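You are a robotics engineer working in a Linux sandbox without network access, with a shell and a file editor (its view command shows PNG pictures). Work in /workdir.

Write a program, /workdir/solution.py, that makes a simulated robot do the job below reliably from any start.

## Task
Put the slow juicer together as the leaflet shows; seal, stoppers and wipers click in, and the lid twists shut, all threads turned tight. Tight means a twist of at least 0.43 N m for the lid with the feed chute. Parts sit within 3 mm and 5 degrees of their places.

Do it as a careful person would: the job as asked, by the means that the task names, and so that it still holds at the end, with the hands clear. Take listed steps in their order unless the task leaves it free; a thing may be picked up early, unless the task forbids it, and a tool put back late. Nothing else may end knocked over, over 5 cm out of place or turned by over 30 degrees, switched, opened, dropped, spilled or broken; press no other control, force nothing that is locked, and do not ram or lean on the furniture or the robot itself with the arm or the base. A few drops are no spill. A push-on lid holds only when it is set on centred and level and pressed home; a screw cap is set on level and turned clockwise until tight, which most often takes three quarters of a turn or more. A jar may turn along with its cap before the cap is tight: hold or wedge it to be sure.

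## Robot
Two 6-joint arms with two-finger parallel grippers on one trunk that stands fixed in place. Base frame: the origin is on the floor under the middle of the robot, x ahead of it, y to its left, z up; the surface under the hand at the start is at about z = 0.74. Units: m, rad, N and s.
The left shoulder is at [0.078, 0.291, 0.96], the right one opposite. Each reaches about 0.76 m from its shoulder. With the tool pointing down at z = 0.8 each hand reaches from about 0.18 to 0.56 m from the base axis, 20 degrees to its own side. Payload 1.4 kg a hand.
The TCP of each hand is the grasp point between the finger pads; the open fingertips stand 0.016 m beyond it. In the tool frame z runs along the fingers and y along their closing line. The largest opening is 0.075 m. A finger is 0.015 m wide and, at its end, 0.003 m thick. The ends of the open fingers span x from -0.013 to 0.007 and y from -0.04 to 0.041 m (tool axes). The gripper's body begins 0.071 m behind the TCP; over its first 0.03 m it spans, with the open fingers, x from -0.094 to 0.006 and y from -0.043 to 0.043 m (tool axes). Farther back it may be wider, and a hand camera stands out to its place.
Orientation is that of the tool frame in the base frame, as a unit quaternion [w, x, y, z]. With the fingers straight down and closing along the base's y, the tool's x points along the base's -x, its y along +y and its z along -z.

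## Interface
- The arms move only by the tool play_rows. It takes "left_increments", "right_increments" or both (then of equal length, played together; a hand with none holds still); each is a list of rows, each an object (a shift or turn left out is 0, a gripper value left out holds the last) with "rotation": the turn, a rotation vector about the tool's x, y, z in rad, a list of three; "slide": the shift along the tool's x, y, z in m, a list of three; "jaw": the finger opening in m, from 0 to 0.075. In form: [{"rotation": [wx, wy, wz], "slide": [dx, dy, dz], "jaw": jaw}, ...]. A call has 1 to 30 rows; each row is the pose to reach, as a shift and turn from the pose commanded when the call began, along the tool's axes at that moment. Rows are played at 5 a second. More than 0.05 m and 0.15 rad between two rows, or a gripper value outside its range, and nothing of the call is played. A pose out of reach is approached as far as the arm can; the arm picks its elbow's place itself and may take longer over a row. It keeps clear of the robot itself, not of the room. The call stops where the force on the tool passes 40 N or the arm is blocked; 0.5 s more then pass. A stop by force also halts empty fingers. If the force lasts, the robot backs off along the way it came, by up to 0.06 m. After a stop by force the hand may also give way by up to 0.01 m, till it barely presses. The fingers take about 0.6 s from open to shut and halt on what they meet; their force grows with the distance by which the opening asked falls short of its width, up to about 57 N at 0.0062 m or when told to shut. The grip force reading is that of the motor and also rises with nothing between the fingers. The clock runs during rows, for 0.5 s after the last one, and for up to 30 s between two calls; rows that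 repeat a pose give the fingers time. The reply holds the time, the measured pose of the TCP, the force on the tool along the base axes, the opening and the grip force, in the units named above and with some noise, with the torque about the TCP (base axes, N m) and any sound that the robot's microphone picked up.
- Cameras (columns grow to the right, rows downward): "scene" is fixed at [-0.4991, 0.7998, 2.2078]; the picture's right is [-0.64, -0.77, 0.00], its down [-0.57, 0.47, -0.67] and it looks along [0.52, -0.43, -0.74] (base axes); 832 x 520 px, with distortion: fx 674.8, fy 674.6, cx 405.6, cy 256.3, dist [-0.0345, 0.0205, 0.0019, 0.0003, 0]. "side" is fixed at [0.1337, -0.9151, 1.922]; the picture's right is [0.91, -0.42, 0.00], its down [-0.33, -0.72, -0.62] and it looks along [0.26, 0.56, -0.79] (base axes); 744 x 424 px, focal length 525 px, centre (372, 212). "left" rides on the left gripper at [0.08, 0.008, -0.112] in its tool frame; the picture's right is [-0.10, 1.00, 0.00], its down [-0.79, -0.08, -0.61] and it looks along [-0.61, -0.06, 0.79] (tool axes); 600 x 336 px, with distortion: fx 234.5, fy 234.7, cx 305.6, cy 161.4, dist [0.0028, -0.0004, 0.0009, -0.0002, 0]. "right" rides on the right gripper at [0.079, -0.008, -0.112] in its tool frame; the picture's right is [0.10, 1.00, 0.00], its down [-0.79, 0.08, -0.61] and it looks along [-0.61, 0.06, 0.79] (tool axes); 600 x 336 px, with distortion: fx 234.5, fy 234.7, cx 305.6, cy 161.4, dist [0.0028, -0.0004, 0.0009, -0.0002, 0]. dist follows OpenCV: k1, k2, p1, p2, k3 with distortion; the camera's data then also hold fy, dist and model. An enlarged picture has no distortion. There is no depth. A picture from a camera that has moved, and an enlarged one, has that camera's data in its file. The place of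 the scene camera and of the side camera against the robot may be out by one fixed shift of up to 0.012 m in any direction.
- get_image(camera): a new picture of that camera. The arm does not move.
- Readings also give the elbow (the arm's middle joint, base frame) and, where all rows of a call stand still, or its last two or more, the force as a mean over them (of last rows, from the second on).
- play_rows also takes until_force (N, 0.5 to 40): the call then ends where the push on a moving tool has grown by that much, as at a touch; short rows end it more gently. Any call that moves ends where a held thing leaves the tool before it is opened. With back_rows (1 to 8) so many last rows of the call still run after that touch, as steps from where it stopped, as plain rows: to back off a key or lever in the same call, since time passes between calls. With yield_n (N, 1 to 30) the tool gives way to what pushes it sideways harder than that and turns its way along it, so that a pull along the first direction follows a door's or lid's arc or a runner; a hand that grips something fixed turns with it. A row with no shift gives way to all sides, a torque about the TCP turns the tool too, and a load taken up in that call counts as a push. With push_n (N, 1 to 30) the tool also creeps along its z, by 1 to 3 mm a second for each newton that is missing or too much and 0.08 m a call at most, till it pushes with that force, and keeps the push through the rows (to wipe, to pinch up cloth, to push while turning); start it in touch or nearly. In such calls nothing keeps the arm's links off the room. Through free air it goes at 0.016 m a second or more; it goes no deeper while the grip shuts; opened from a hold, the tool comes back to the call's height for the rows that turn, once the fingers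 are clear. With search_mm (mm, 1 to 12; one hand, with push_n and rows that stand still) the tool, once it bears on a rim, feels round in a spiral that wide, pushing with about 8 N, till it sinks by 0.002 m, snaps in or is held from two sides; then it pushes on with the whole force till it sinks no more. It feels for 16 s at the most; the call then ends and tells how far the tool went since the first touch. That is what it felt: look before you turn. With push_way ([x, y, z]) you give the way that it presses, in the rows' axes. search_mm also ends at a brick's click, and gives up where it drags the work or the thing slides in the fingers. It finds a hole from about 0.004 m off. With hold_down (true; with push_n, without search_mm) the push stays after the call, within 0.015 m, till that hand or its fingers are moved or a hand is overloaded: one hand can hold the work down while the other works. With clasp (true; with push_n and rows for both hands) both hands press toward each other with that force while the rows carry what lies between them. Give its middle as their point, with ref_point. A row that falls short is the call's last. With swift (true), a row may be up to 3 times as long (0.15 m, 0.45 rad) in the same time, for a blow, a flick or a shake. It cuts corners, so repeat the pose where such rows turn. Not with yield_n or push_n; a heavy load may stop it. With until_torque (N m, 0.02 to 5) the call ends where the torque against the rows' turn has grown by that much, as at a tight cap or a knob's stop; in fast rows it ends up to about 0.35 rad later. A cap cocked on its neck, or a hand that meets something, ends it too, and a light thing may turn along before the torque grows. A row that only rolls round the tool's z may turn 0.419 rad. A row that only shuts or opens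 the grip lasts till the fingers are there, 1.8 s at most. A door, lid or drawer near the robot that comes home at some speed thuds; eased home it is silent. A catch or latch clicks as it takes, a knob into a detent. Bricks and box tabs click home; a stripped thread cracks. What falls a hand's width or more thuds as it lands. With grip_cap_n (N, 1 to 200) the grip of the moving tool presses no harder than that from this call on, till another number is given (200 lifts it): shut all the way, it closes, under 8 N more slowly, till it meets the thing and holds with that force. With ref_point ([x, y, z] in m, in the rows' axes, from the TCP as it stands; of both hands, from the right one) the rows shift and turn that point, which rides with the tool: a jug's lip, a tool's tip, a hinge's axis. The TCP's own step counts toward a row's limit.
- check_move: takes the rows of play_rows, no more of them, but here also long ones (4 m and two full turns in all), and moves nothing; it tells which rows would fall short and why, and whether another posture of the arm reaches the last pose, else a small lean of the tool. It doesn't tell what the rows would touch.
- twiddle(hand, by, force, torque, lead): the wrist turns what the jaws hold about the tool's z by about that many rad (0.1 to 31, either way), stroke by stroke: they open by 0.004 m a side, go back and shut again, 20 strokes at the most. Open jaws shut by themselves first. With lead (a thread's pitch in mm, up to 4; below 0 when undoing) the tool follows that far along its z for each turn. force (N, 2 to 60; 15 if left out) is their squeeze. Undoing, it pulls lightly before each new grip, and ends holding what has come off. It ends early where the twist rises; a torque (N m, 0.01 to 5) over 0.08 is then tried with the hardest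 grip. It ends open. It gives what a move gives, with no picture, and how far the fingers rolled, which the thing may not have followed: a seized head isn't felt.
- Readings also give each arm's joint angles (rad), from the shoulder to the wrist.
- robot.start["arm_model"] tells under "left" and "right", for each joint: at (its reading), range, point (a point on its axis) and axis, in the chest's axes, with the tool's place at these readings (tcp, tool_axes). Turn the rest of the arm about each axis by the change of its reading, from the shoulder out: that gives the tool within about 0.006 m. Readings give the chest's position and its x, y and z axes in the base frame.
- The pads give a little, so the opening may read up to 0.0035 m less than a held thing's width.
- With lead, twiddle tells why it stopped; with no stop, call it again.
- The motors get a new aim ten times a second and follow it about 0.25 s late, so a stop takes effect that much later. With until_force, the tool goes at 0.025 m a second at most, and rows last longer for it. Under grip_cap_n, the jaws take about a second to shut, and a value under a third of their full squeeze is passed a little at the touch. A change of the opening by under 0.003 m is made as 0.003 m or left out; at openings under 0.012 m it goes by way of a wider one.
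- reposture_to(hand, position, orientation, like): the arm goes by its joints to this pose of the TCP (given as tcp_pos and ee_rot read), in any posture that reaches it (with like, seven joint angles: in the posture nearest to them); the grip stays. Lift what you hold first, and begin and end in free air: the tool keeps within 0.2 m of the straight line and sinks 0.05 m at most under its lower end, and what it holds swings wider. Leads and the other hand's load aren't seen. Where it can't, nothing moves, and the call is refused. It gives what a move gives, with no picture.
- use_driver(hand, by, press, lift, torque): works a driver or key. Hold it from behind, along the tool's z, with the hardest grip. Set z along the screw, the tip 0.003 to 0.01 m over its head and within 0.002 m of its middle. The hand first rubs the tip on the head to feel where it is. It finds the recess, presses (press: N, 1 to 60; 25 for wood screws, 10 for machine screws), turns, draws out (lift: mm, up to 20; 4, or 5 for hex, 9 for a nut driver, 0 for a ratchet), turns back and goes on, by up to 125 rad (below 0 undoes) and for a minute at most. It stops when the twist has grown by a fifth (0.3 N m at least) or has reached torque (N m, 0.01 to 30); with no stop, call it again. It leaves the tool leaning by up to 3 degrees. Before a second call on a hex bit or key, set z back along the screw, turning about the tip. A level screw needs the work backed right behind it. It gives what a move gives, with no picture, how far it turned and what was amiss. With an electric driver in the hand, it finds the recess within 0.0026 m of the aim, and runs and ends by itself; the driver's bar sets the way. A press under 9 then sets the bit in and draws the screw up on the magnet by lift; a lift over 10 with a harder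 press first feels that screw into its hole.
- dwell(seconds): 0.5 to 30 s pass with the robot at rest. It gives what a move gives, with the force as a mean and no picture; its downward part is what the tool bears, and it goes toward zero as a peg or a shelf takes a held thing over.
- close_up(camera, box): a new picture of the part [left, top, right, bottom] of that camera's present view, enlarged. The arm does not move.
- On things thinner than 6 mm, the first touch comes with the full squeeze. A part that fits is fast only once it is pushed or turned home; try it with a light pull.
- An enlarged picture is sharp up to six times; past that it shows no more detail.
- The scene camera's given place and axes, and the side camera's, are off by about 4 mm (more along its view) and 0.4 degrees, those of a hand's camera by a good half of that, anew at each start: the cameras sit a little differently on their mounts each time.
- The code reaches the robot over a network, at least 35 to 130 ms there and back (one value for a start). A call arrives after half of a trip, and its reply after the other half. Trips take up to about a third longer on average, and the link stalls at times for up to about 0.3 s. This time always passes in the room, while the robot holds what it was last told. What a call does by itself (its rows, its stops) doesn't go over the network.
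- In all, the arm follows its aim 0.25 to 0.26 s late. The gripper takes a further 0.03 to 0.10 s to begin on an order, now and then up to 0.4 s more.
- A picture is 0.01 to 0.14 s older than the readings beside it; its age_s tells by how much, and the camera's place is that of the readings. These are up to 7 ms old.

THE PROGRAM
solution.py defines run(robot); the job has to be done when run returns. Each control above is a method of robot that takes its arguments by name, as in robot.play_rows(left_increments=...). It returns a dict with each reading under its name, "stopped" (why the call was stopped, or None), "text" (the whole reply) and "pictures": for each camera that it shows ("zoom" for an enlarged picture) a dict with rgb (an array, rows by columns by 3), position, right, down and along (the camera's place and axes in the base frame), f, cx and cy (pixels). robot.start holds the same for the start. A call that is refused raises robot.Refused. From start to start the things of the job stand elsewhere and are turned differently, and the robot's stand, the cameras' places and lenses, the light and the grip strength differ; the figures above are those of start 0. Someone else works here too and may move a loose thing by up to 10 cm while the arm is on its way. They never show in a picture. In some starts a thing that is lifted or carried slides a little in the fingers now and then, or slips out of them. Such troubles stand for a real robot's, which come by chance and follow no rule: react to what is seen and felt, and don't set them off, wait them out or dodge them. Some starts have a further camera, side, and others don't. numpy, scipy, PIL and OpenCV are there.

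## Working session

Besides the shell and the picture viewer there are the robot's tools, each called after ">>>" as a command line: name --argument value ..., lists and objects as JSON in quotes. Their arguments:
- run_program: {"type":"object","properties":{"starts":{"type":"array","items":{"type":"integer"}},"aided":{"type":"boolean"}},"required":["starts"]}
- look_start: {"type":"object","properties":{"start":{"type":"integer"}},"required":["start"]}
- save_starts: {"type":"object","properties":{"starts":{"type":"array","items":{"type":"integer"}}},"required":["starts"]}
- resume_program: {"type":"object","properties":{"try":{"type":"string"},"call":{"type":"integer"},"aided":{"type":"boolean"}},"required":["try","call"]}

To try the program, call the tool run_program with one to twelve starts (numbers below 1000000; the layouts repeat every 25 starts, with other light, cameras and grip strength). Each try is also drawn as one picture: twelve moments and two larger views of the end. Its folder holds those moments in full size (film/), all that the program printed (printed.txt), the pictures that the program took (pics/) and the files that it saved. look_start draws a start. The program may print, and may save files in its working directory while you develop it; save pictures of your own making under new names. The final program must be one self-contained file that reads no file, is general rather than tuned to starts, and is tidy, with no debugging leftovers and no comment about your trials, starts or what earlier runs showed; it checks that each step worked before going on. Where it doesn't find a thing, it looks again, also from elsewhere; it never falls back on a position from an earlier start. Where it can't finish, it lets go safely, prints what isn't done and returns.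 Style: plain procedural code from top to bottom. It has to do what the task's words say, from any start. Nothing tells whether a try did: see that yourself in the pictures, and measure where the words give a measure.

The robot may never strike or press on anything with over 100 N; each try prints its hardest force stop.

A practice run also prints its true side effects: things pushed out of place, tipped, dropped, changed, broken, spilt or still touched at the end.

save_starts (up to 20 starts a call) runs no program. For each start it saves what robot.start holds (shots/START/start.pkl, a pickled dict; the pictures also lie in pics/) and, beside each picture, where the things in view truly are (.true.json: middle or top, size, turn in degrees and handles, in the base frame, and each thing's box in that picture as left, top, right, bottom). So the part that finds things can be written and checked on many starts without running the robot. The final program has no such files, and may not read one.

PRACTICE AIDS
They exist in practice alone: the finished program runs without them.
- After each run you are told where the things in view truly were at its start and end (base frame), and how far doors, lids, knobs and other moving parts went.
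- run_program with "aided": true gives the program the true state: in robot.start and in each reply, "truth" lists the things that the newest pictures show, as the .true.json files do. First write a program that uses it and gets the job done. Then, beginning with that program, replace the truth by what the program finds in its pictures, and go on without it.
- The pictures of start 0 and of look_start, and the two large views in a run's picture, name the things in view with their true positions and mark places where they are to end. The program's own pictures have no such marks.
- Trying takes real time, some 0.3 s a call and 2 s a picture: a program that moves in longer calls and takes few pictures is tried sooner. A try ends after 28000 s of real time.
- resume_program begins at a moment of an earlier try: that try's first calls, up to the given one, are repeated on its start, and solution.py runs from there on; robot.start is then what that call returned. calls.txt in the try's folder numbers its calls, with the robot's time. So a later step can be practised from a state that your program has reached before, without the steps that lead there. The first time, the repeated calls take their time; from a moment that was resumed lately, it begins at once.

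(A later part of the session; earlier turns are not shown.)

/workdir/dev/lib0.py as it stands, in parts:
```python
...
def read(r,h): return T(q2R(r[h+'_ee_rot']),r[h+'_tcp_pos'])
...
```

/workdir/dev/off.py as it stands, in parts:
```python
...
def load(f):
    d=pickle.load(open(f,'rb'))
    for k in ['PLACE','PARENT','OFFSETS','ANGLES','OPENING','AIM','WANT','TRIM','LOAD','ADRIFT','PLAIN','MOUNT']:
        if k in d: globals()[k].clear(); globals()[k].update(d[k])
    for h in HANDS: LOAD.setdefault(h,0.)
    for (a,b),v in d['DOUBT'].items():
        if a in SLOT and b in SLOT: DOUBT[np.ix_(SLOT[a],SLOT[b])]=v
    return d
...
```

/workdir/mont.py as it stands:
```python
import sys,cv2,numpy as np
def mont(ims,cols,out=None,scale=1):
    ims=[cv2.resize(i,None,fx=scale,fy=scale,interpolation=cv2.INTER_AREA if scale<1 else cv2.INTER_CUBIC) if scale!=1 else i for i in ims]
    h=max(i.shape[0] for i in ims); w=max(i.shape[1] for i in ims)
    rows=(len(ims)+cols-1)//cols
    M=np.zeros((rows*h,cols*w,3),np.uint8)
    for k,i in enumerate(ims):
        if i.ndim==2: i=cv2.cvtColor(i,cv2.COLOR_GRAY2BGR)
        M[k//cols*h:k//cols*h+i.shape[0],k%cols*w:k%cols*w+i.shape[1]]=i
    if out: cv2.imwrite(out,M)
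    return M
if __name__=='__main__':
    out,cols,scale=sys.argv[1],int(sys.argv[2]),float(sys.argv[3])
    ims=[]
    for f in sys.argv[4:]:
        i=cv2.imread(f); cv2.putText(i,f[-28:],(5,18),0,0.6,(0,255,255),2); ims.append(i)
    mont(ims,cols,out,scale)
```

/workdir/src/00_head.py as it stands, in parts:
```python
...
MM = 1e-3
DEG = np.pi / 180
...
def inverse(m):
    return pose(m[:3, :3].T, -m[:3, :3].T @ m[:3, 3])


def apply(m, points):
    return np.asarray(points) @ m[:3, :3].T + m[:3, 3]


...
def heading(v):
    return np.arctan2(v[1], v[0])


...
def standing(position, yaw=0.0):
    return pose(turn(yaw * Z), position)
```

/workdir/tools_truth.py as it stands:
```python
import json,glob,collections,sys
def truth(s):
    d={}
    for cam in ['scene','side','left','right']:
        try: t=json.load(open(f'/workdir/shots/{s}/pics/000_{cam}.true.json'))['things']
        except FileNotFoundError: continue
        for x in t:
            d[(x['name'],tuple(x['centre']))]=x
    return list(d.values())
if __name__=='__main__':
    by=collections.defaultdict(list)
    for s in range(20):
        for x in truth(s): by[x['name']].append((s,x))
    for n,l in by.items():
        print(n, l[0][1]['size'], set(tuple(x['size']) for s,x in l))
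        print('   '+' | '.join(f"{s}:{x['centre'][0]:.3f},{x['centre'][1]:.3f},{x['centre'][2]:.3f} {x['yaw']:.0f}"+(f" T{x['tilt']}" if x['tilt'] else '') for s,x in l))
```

View /workdir/v/a.png

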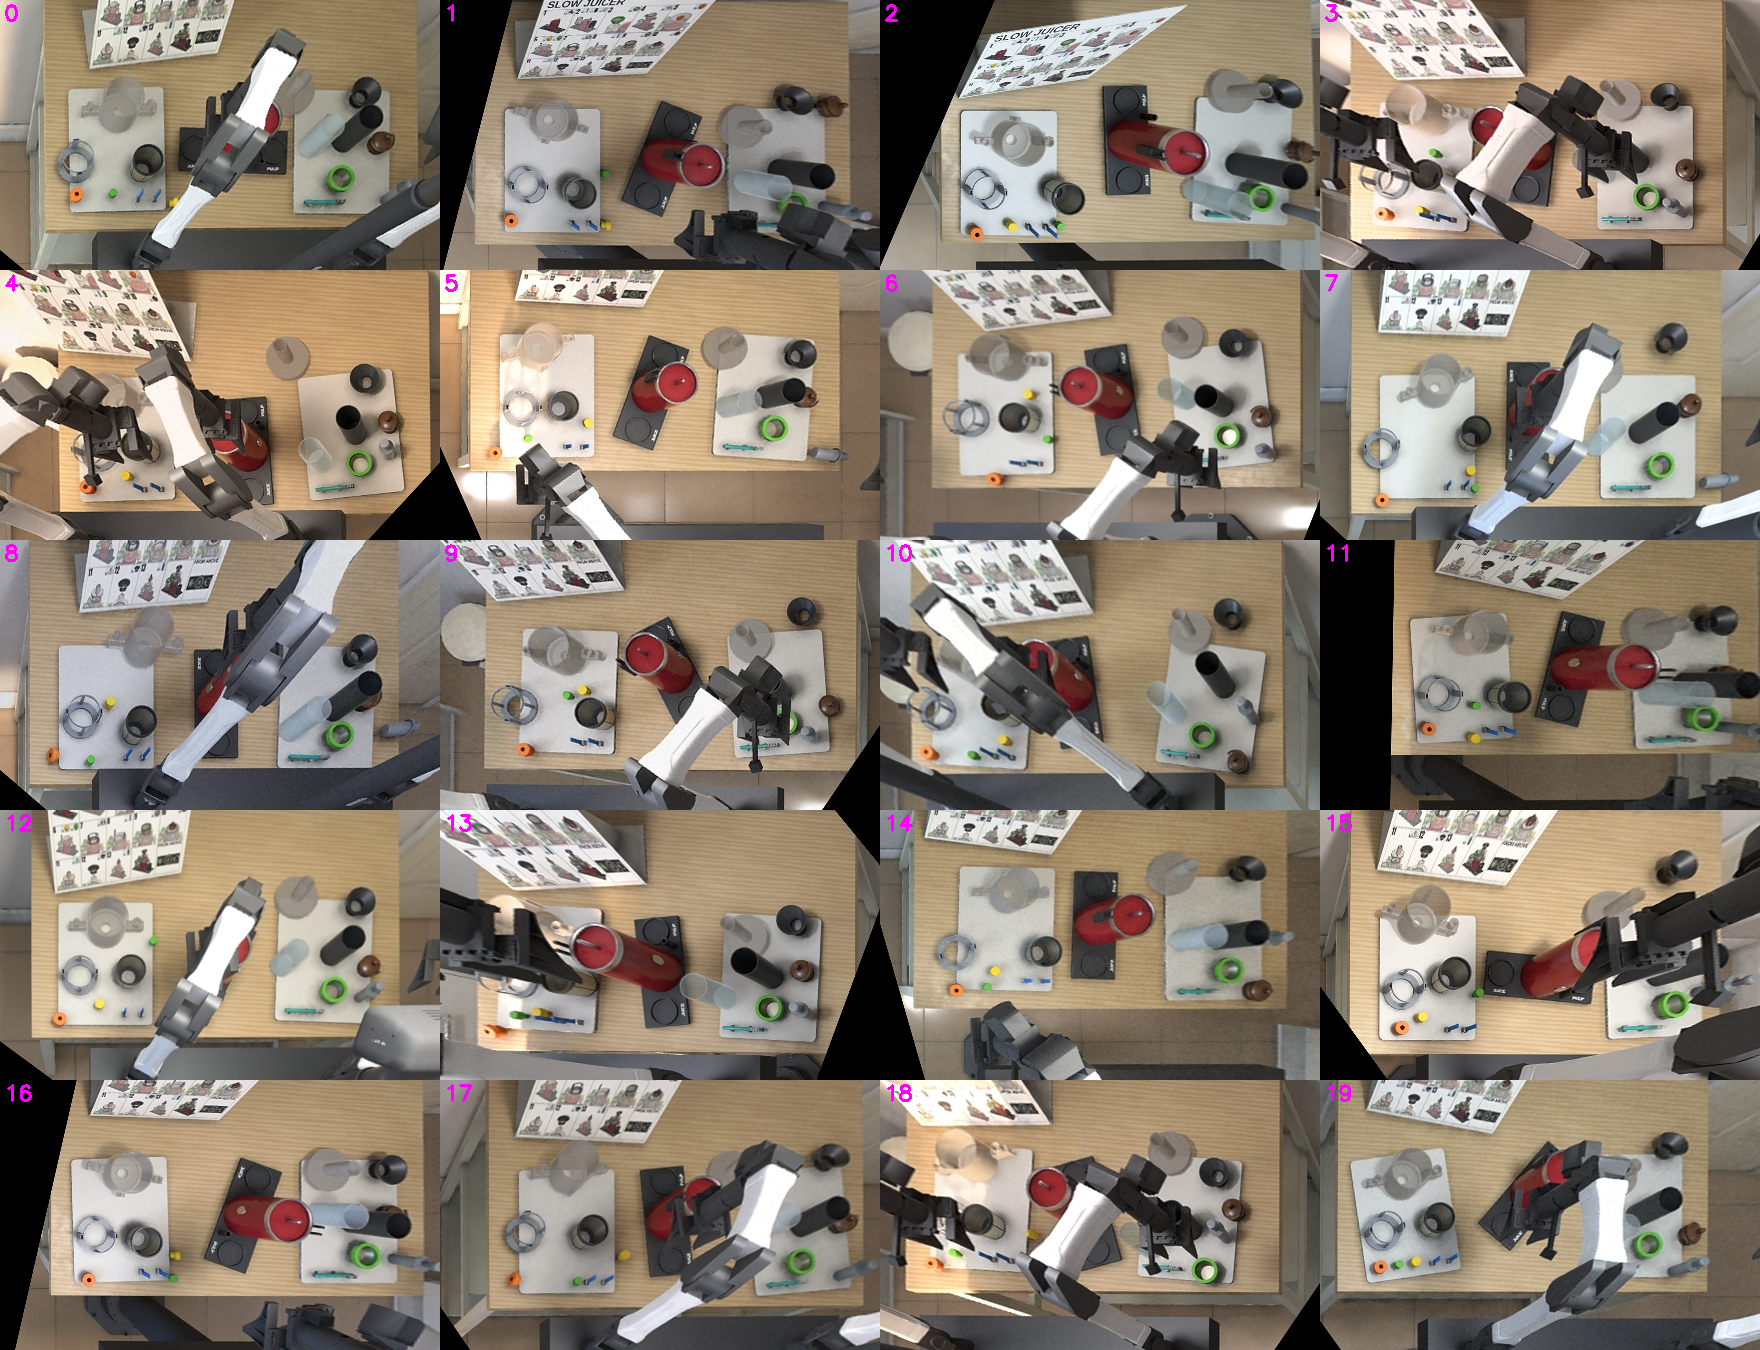

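```bash
cd /workdir && cat dev/e_survey.py; cat dev/align.py | head -60; cat dev/shape3.py; ls runs/009_start1 | head; ls runs/020_start1 runs/020_start1/views 2>&1| head -20
```

```text
def run(robot):
    init(robot); out={'start':robot.start,'fixed':[],'hand':[]}
    seen={}
    def note(r):
        for t in r['truth']: seen[(t['name'],tuple(t['centre']))]=t
    note(robot.start)
    def both(x,y,z,az,tilt,roll=0):
        P={h:jpath(h,T(tool(s*az,tilt,s*roll),[x,s*y,z])) for h,s in(('left',1),('right',-1))}
        return play({h:p+[p[-1]]*3 for h,p in P.items()})
    def strip(r): return {k:v for k,v in r.items() if k not in('pictures','truth','text')}
    def fixed(tag):
        for c in('scene','side'):
            if c not in robot.start['pictures']: continue
            p=robot.start['pictures'][c]; H,W=p['rgb'].shape[:2]
            uv=proj(p,[[x,y,z] for x in(0.19,0.85) for y in(-0.68,0.62) for z in(0.74,0.86)])
            b=[int(max(0,uv[:,0].min())),int(max(0,uv[:,1].min())),int(min(W,uv[:,0].max())),int(min(H,uv[:,1].max()))]
            z=max(1.0,min(3,1.0/(p['f']/np.linalg.norm(p['position']-[0.45,0,0.76])/1000)))
            out['fixed'].append((tag,c,mosaic(c,b,z),strip(S.last))); note(LOG[-1][2])
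    for k,ps in enumerate([(0.27,0.36,0.98,0,-8),(0.47,0.40,0.97,10,14),(0.30,0.15,1.02,-35,10),(0.44,0.17,1.0,25,25),(0.40,0.52,0.97,-35,22),(0.27,0.45,1.04,5,25)]):
        both(*ps); r=call('dwell',seconds=0.5)
        for h in SH:
            out['hand'].append((k,h,[snap(h,b) for b in([10,0,310,168],[290,0,590,168],[150,100,450,268])],strip(r))); note(LOG[-1][2])
        if k==2: fixed('in')
    both(0.10,0.56,1.0,80,0); fixed('out')
    out['truth']=list(seen.values()); out['zoom']=[]
    for t in out['truth']:
        for c in('scene','side'):
            if c in robot.start['pictures'] and t['size'][0]>0.04: out['zoom'].append((t,c,zoom_at(c,t['centre'],6 if t['size'][0]<0.3 else 3.5)))
    pickle.dump(out,open('survey.pkl','wb'))
exec(open('/workdir/dev/shape.py').read())
FP={n:PARTS.pop(n) for n in('finger+','finger-')}
def mount_of(h,zs,r):
    PARTS.update(FP); keep=dict(PLACE); PLACE.clear(); F=list(FP)
    PLACE['cam']=inverse(rd(r,h))@campose(zs[2]); PLACE['cam'][2,3]+=1; a=dict(PLACE)
    PLACE['finger+']=pose(None,[0,0.0375,1]); PLACE['finger-']=pose(None,[0,-0.0375,1])
    sh=make_shot(zs[2],'cam'); d,sc=best_shift(sh,F,0.006); PLACE['cam']=shifted(PLACE['cam'],-d)
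    fit([(sh,n) for n in F],{'cam':spread(2.2,0.15)},(2,1,0.4,0),a); m=shifted(PLACE['cam'],-Z)
    PLACE.clear(); PLACE.update(keep)
    for n in FP: PARTS.pop(n)
    return m
def align(s):
    d=pickle.load(open(f'/workdir/runs/009_start{s}/survey.pkl','rb'))
    sc=scene_from(d['truth'],[]); parts=list(PLACE); free=sc['free']; anchor=sc['anchor']; views=[]
    mounts={}
    for h in HANDS:
        ms=[mount_of(h,zs,r) for k,hh,zs,r in d['hand'] if hh==h]
        mounts[h]=pose(Rotation.from_matrix([m[:3,:3] for m in ms]).mean().as_matrix(),np.median([m[:3,3] for m in ms],0))
    for tag,c,p,r in d['fixed']:
        sh=make_shot(p,c); add_robot(sh,r,campose(p))
        if c not in PLACE:
            anchor[c]=PLACE[c]=campose(p); free[c]=spread(10,0.6); slide_camera(sh,parts,0.04); fit([(sh,n) for n in parts],{c:free[c]},(4,2,1),anchor)
        if tag=='out': views+=[(sh,n) for n in parts]; rout=r
    for t,c,p in d['zoom']:
        n=NAMES[t['name']]
        if n in parts: sh=make_shot(p,c); add_robot(sh,rout,campose(p)); views.append((sh,n))
    recs=[]
    for k,h,zs,r in d['hand']:
        c=f'{h}{k}'; anchor[c]=PLACE[c]=rd(r,h)@mounts[h]; free[c]=spread(8,4); shs=[make_shot(z,c) for z in zs]
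        for sh in shs: add_robot(sh,r,PLACE[c],h)
        vs=[(sh,n) for sh in shs for n in parts if len(edge_points(sh,n)[0])>12]
        best=None; C0=PLACE[c]
        for roll in(-2.5,0,2.5):
          for sh in shs:
            names=[n for x,n in vs if x is sh]
            if not names: continue
            PLACE[c]=turned(C0,C0[:3,2]*roll*DEG,C0[:3,3]); names.sort(key=lambda n:-len(edge_points(sh,n)[0])); slide_camera(sh,names,0.045)
            su,cov=fit(vs,{c:free[c]},(4,2,1),anchor); q=(su[:,0]*su[:,1]).sum()/su[:,1].sum()
            if best is None or q>best[0]: best=(q,PLACE[c])
        if best is None: continue
        PLACE[c]=best[1]; views+=vs; recs.append((k,h,c,r,best[0]))
    su,cov=fit(views,free,(1,0.5,0),anchor); out=[]
    for k,h,c,r,q in recs:
        out.append(dict(s=s,k=k,h=h,read=rd(r,h),cmd=r['cmd'][h],true=PLACE[c]@inverse(mounts[h]),cam=PLACE[c],mount=mounts[h],cov=cov[c],q=q,r=r))
        M=out[-1]['true']; R=rd(r,h); print(s,h,k,round(q,2),((M[:3,3]-R[:3,3])*1000).round(1),(turn_of(M@inverse(R))/DEG).round(2),'sd',np.sqrt(np.trace(cov[c][:3,:3])*1e6).round(1))
    # cropped views for shape work
    V=[]
    for (sh,n),x in zip(views,su):
        px=edge_points(sh,n)[1]
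        if len(px)<25 or sh['f']/norm(middle(n)-where(sh['camera'])[:3,3])<1200: continue
        a=np.maximum(px.min(0)-25,0).astype(int); b=(px.max(0)+25).astype(int)
        V.append((dict(rgb=sh['rgb'][a[1]:b[1],a[0]:b[0]].copy(),f=sh['f'],cx=sh['centre'][0]-a[0],cy=sh['centre'][1]-a[1]),sh['camera'],[(1 if p is FINGERS[1] else -1 if p is FINGERS[-1] else 'PALM' if p is PALM else 'LENS' if p is LENS else 'LINK',m,g) for p,m,g in sh['robot']],n,sh['grain']))
    pickle.dump(dict(hands=out,place=dict(PLACE),free=free,anchor=anchor,views=V),open(f'/workdir/dev/al{s}.pkl','wb'))
for s in sys.argv[1:]: align(int(s))
"""shape3.py part runs... : refine a part's dimensions from saved views (linear, per-view free pose)"""
exec(open('/workdir/dev/off.py').read())
name=sys.argv[1]; part=PARTS[name]; files=[f for r in sys.argv[2:] for f in sorted(glob.glob(f'/workdir/runs/{r}*/views/*.pkl'))]
keys={}
def key(k): return keys.setdefault(k,len(keys))
def basis(points):
    rows=[]
    for i,s in enumerate(part['solids']):
        if 'rz' in s:
            p=points-s['at']; r=np.hypot(p[:,0],p[:,1]); rad=np.c_[p[:,:2]/(r[:,None]+1e-12),0*r]; done=np.zeros(len(p),bool)
            for a,b in zip(s['rz'],np.roll(s['rz'],-1,0)):
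                d=b-a; t=np.clip(((np.c_[r,p[:,2]]-a)@d)/(d@d),0,1); on=(norm(np.c_[r,p[:,2]]-a-t[:,None]*d)<2e-6)&~done; done|=on
                for n in np.flatnonzero(on):
                    for c,w in((a,1-t[n]),(b,t[n])):
                        if w>1e-3: rows+=[(n,key((i,'r',round(c[0]/MM,2))),w*rad[n]),(n,key((i,'z',round(c[1]/MM,2))),w*Z)]
                    if norm(s['at'])>0: rows+=[(n,key((i,'ax',s['at'][0]/MM)),X),(n,key((i,'ay',s['at'][1]/MM)),Y)]
        else:
            d=points@s['planes'][:,:3].T+s['planes'][:,3]
            for n in np.flatnonzero(np.abs(d.max(1))<2e-6):
                for k in np.flatnonzero(np.abs(d[n])<2e-6):
                    nrm=s['planes'][k,:3]; ax=np.argmax(np.abs(nrm))
                    if abs(nrm[ax])>0.999: rows.append((n,key((i,'xyz'[ax],round(points[n,ax]/MM,2))),np.eye(3)[ax]))
    B=np.zeros((len(points),3,120))
    for n,k,v in rows: B[n,:,k]+=v
    return B
V=[]
for f in files:
    d=pickle.load(open(f,'rb'))
    if name not in d['support'] or (d['support'][name] or 0)<0.3: continue
    if d['state']['PARENT'].get(name) in HANDS and name in('seal','sieve'): continue
    for sh in view(f)[0]:
        if name not in sh['names']: continue
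        s=scan(sh,name,3.5*MM)
        if not s or len(s['points'])<40 or match(s,0.5*MM)[3].mean()<0.3: continue
        m=where(name); cam=where(sh['camera']); world=apply(m,s['points']); p=apply(inverse(cam),world)
        pulls=(np.c_[s['normals'],-(s['normals']*p[:,:2]).sum(1)/p[:,2]]*sh['f']/p[:,2:])@cam[:3,:3].T@m[:3,:3]
        Jp=np.c_[pulls,np.cross(s['points']-part['middle'],pulls)]; Js=np.einsum('ni,nik->nk',pulls,basis(s['points']))
        V.append(dict(Jp=Jp,Js=Js,o=s['offsets'],st=s['strengths'],sc=s['scale'],x=np.zeros(6),f=f))
n=len(keys); th=np.zeros(n); P0=np.diag(1/np.r_[[1.0*MM]*3,[0.5*DEG]*3]**2)
for width in (1.2,1.2,1,1,.8,.8,.6,.6,.45,.45,.3,.3,.3,.25,.25,.25):
    H=np.eye(n)/(1.0*MM)**2; g=-H@th; st=[]; sup=np.zeros(n); cnt=np.zeros(n)
    for v in V:
        Js=v['Js'][:,:n]; gap=v['o']-(v['Jp']@v['x']+Js@th)[:,None]; l=v['st']*np.exp(-.5*gap**2/max((width*MM*v['sc'])**2,.64)); t=l.sum(1)
        miss=(l*gap).sum(1)/(t+1e-9); w=t/(t+.2)/((.25+(.2*MM*v['sc'])**2)*max(1,len(t)/40))
        A=(v['Jp'].T*w)@v['Jp']+P0; Bm=(v['Jp'].T*w)@Js; a=v['Jp'].T@(w*miss)-P0@v['x']; Ai=np.linalg.inv(A)
        H+=(Js.T*w)@Js-Bm.T@Ai@Bm; g+=Js.T@(w*miss)-Bm.T@Ai@a; st.append((Ai,Bm,a)); on=np.abs(Js)>0.3*v['sc']; sup+=on.T@l.max(1); cnt+=on.sum(0)
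    d=np.linalg.solve(H,g); th+=d
    for v,(Ai,Bm,a) in zip(V,st): v['x']+=Ai@(a-Bm@d)
sd=np.sqrt(np.diag(np.linalg.inv(H)))/MM
print(name,len(V),'views; mean pose shift',np.mean([v['x'][:3] for v in V],0)/MM)
for i in range(len(part['solids'])):
    l=[f"{k[1]}{k[2]:g}>{k[2]+th[j]/MM:.1f}"+('?' if sd[j]>0.3 else '')+f"({sup[j]/(cnt[j]+1e-9)*10:.0f})" for k,j in sorted(keys.items()) if k[0]==i and sd[j]<0.7]
    if l: print(' ',i,' '.join(l))
calls.txt
film
film.png
pics
printed.txt
solution.py
survey.pkl
ls: cannot access 'runs/020_start1/views': No such file or directory
runs/020_start1:
calls.txt
film
film.png
log.txt
ov
pics
printed.txt
solution.py
```

```bash
cd /workdir && cat > /tmp/t.py <<'E'
exec(open('/workdir/dev/off.py').read())
from tools_truth import truth
ims=[]
def rect(pics,F,x0,x1,y0,y1,k,z):
    xs,ys=np.meshgrid(np.arange(x1,x0,-1/k),np.arange(y1,y0,-1/k),indexing='ij'); W=apply(F,np.stack([xs*MM,ys*MM,0*xs],-1)); W[...,2]=z
    acc=[]
    for p,C in pics:
        P=apply(inverse(C),W); uv=(P[...,:2]/P[...,2:]*p['f']+[p['cx'],p['cy']]).astype(np.float32)
        acc.append(cv2.remap(p['rgb'][...,::-1].astype(np.float32),uv,None,cv2.INTER_LINEAR,borderValue=(np.nan,)*3))
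    im=np.nan_to_num(np.nanmedian(acc,0)).astype(np.uint8)
    for x in range(x0//50*50,x1,50):
        for y in range(y0//50*50,y1,50): cv2.drawMarker(im,(int((y1-y)*k),int((x1-x)*k)),(255,0,255),0,7 if (x or y) else 15)
    return im
import warnings; warnings.simplefilter('ignore')
for s in (2,11,14):
    d=pickle.load(open(f'runs/009_start{s}/survey.pkl','rb')); A=pickle.load(open(f'dev/al{s}.pkl','rb'))['place']
    a,b=sorted([A['wiper 1'][:3,3],A['wiper 2'][:3,3]],key=lambda p:p[1]); F=standing(a,heading(b-a)-np.pi/2)
    tw=[t for t in truth(s) if 'wiper' in t['name'] and 'sil' in t['name']][0]; F=standing(a,(tw['yaw']+90)*DEG)
    for h,F,box in(('left',F,(-60,400,-60,320)),('right',standing(apply(A['brush'],[0,0,0.0625]),[t for t in truth(s) if 'brush' in t['name']][0]['yaw']*DEG),(-60,400,-270,110))):
        pics=[(z,A[f'{h}{k}']) for k,hh,zs,r in d['hand'] if hh==h and f'{h}{k}' in A for z in zs[:2]]+[(p,A[c]) for tag,c,p,r in d['fixed'] if tag=='out']
        ims.append(rect(pics,F,*box,1.3,0.7477))
mont([ims[i] for i in(0,2,4,1,3,5)],3,'v/a.png')
E
python3 /tmp/t.py
```

```text
(no output)
```

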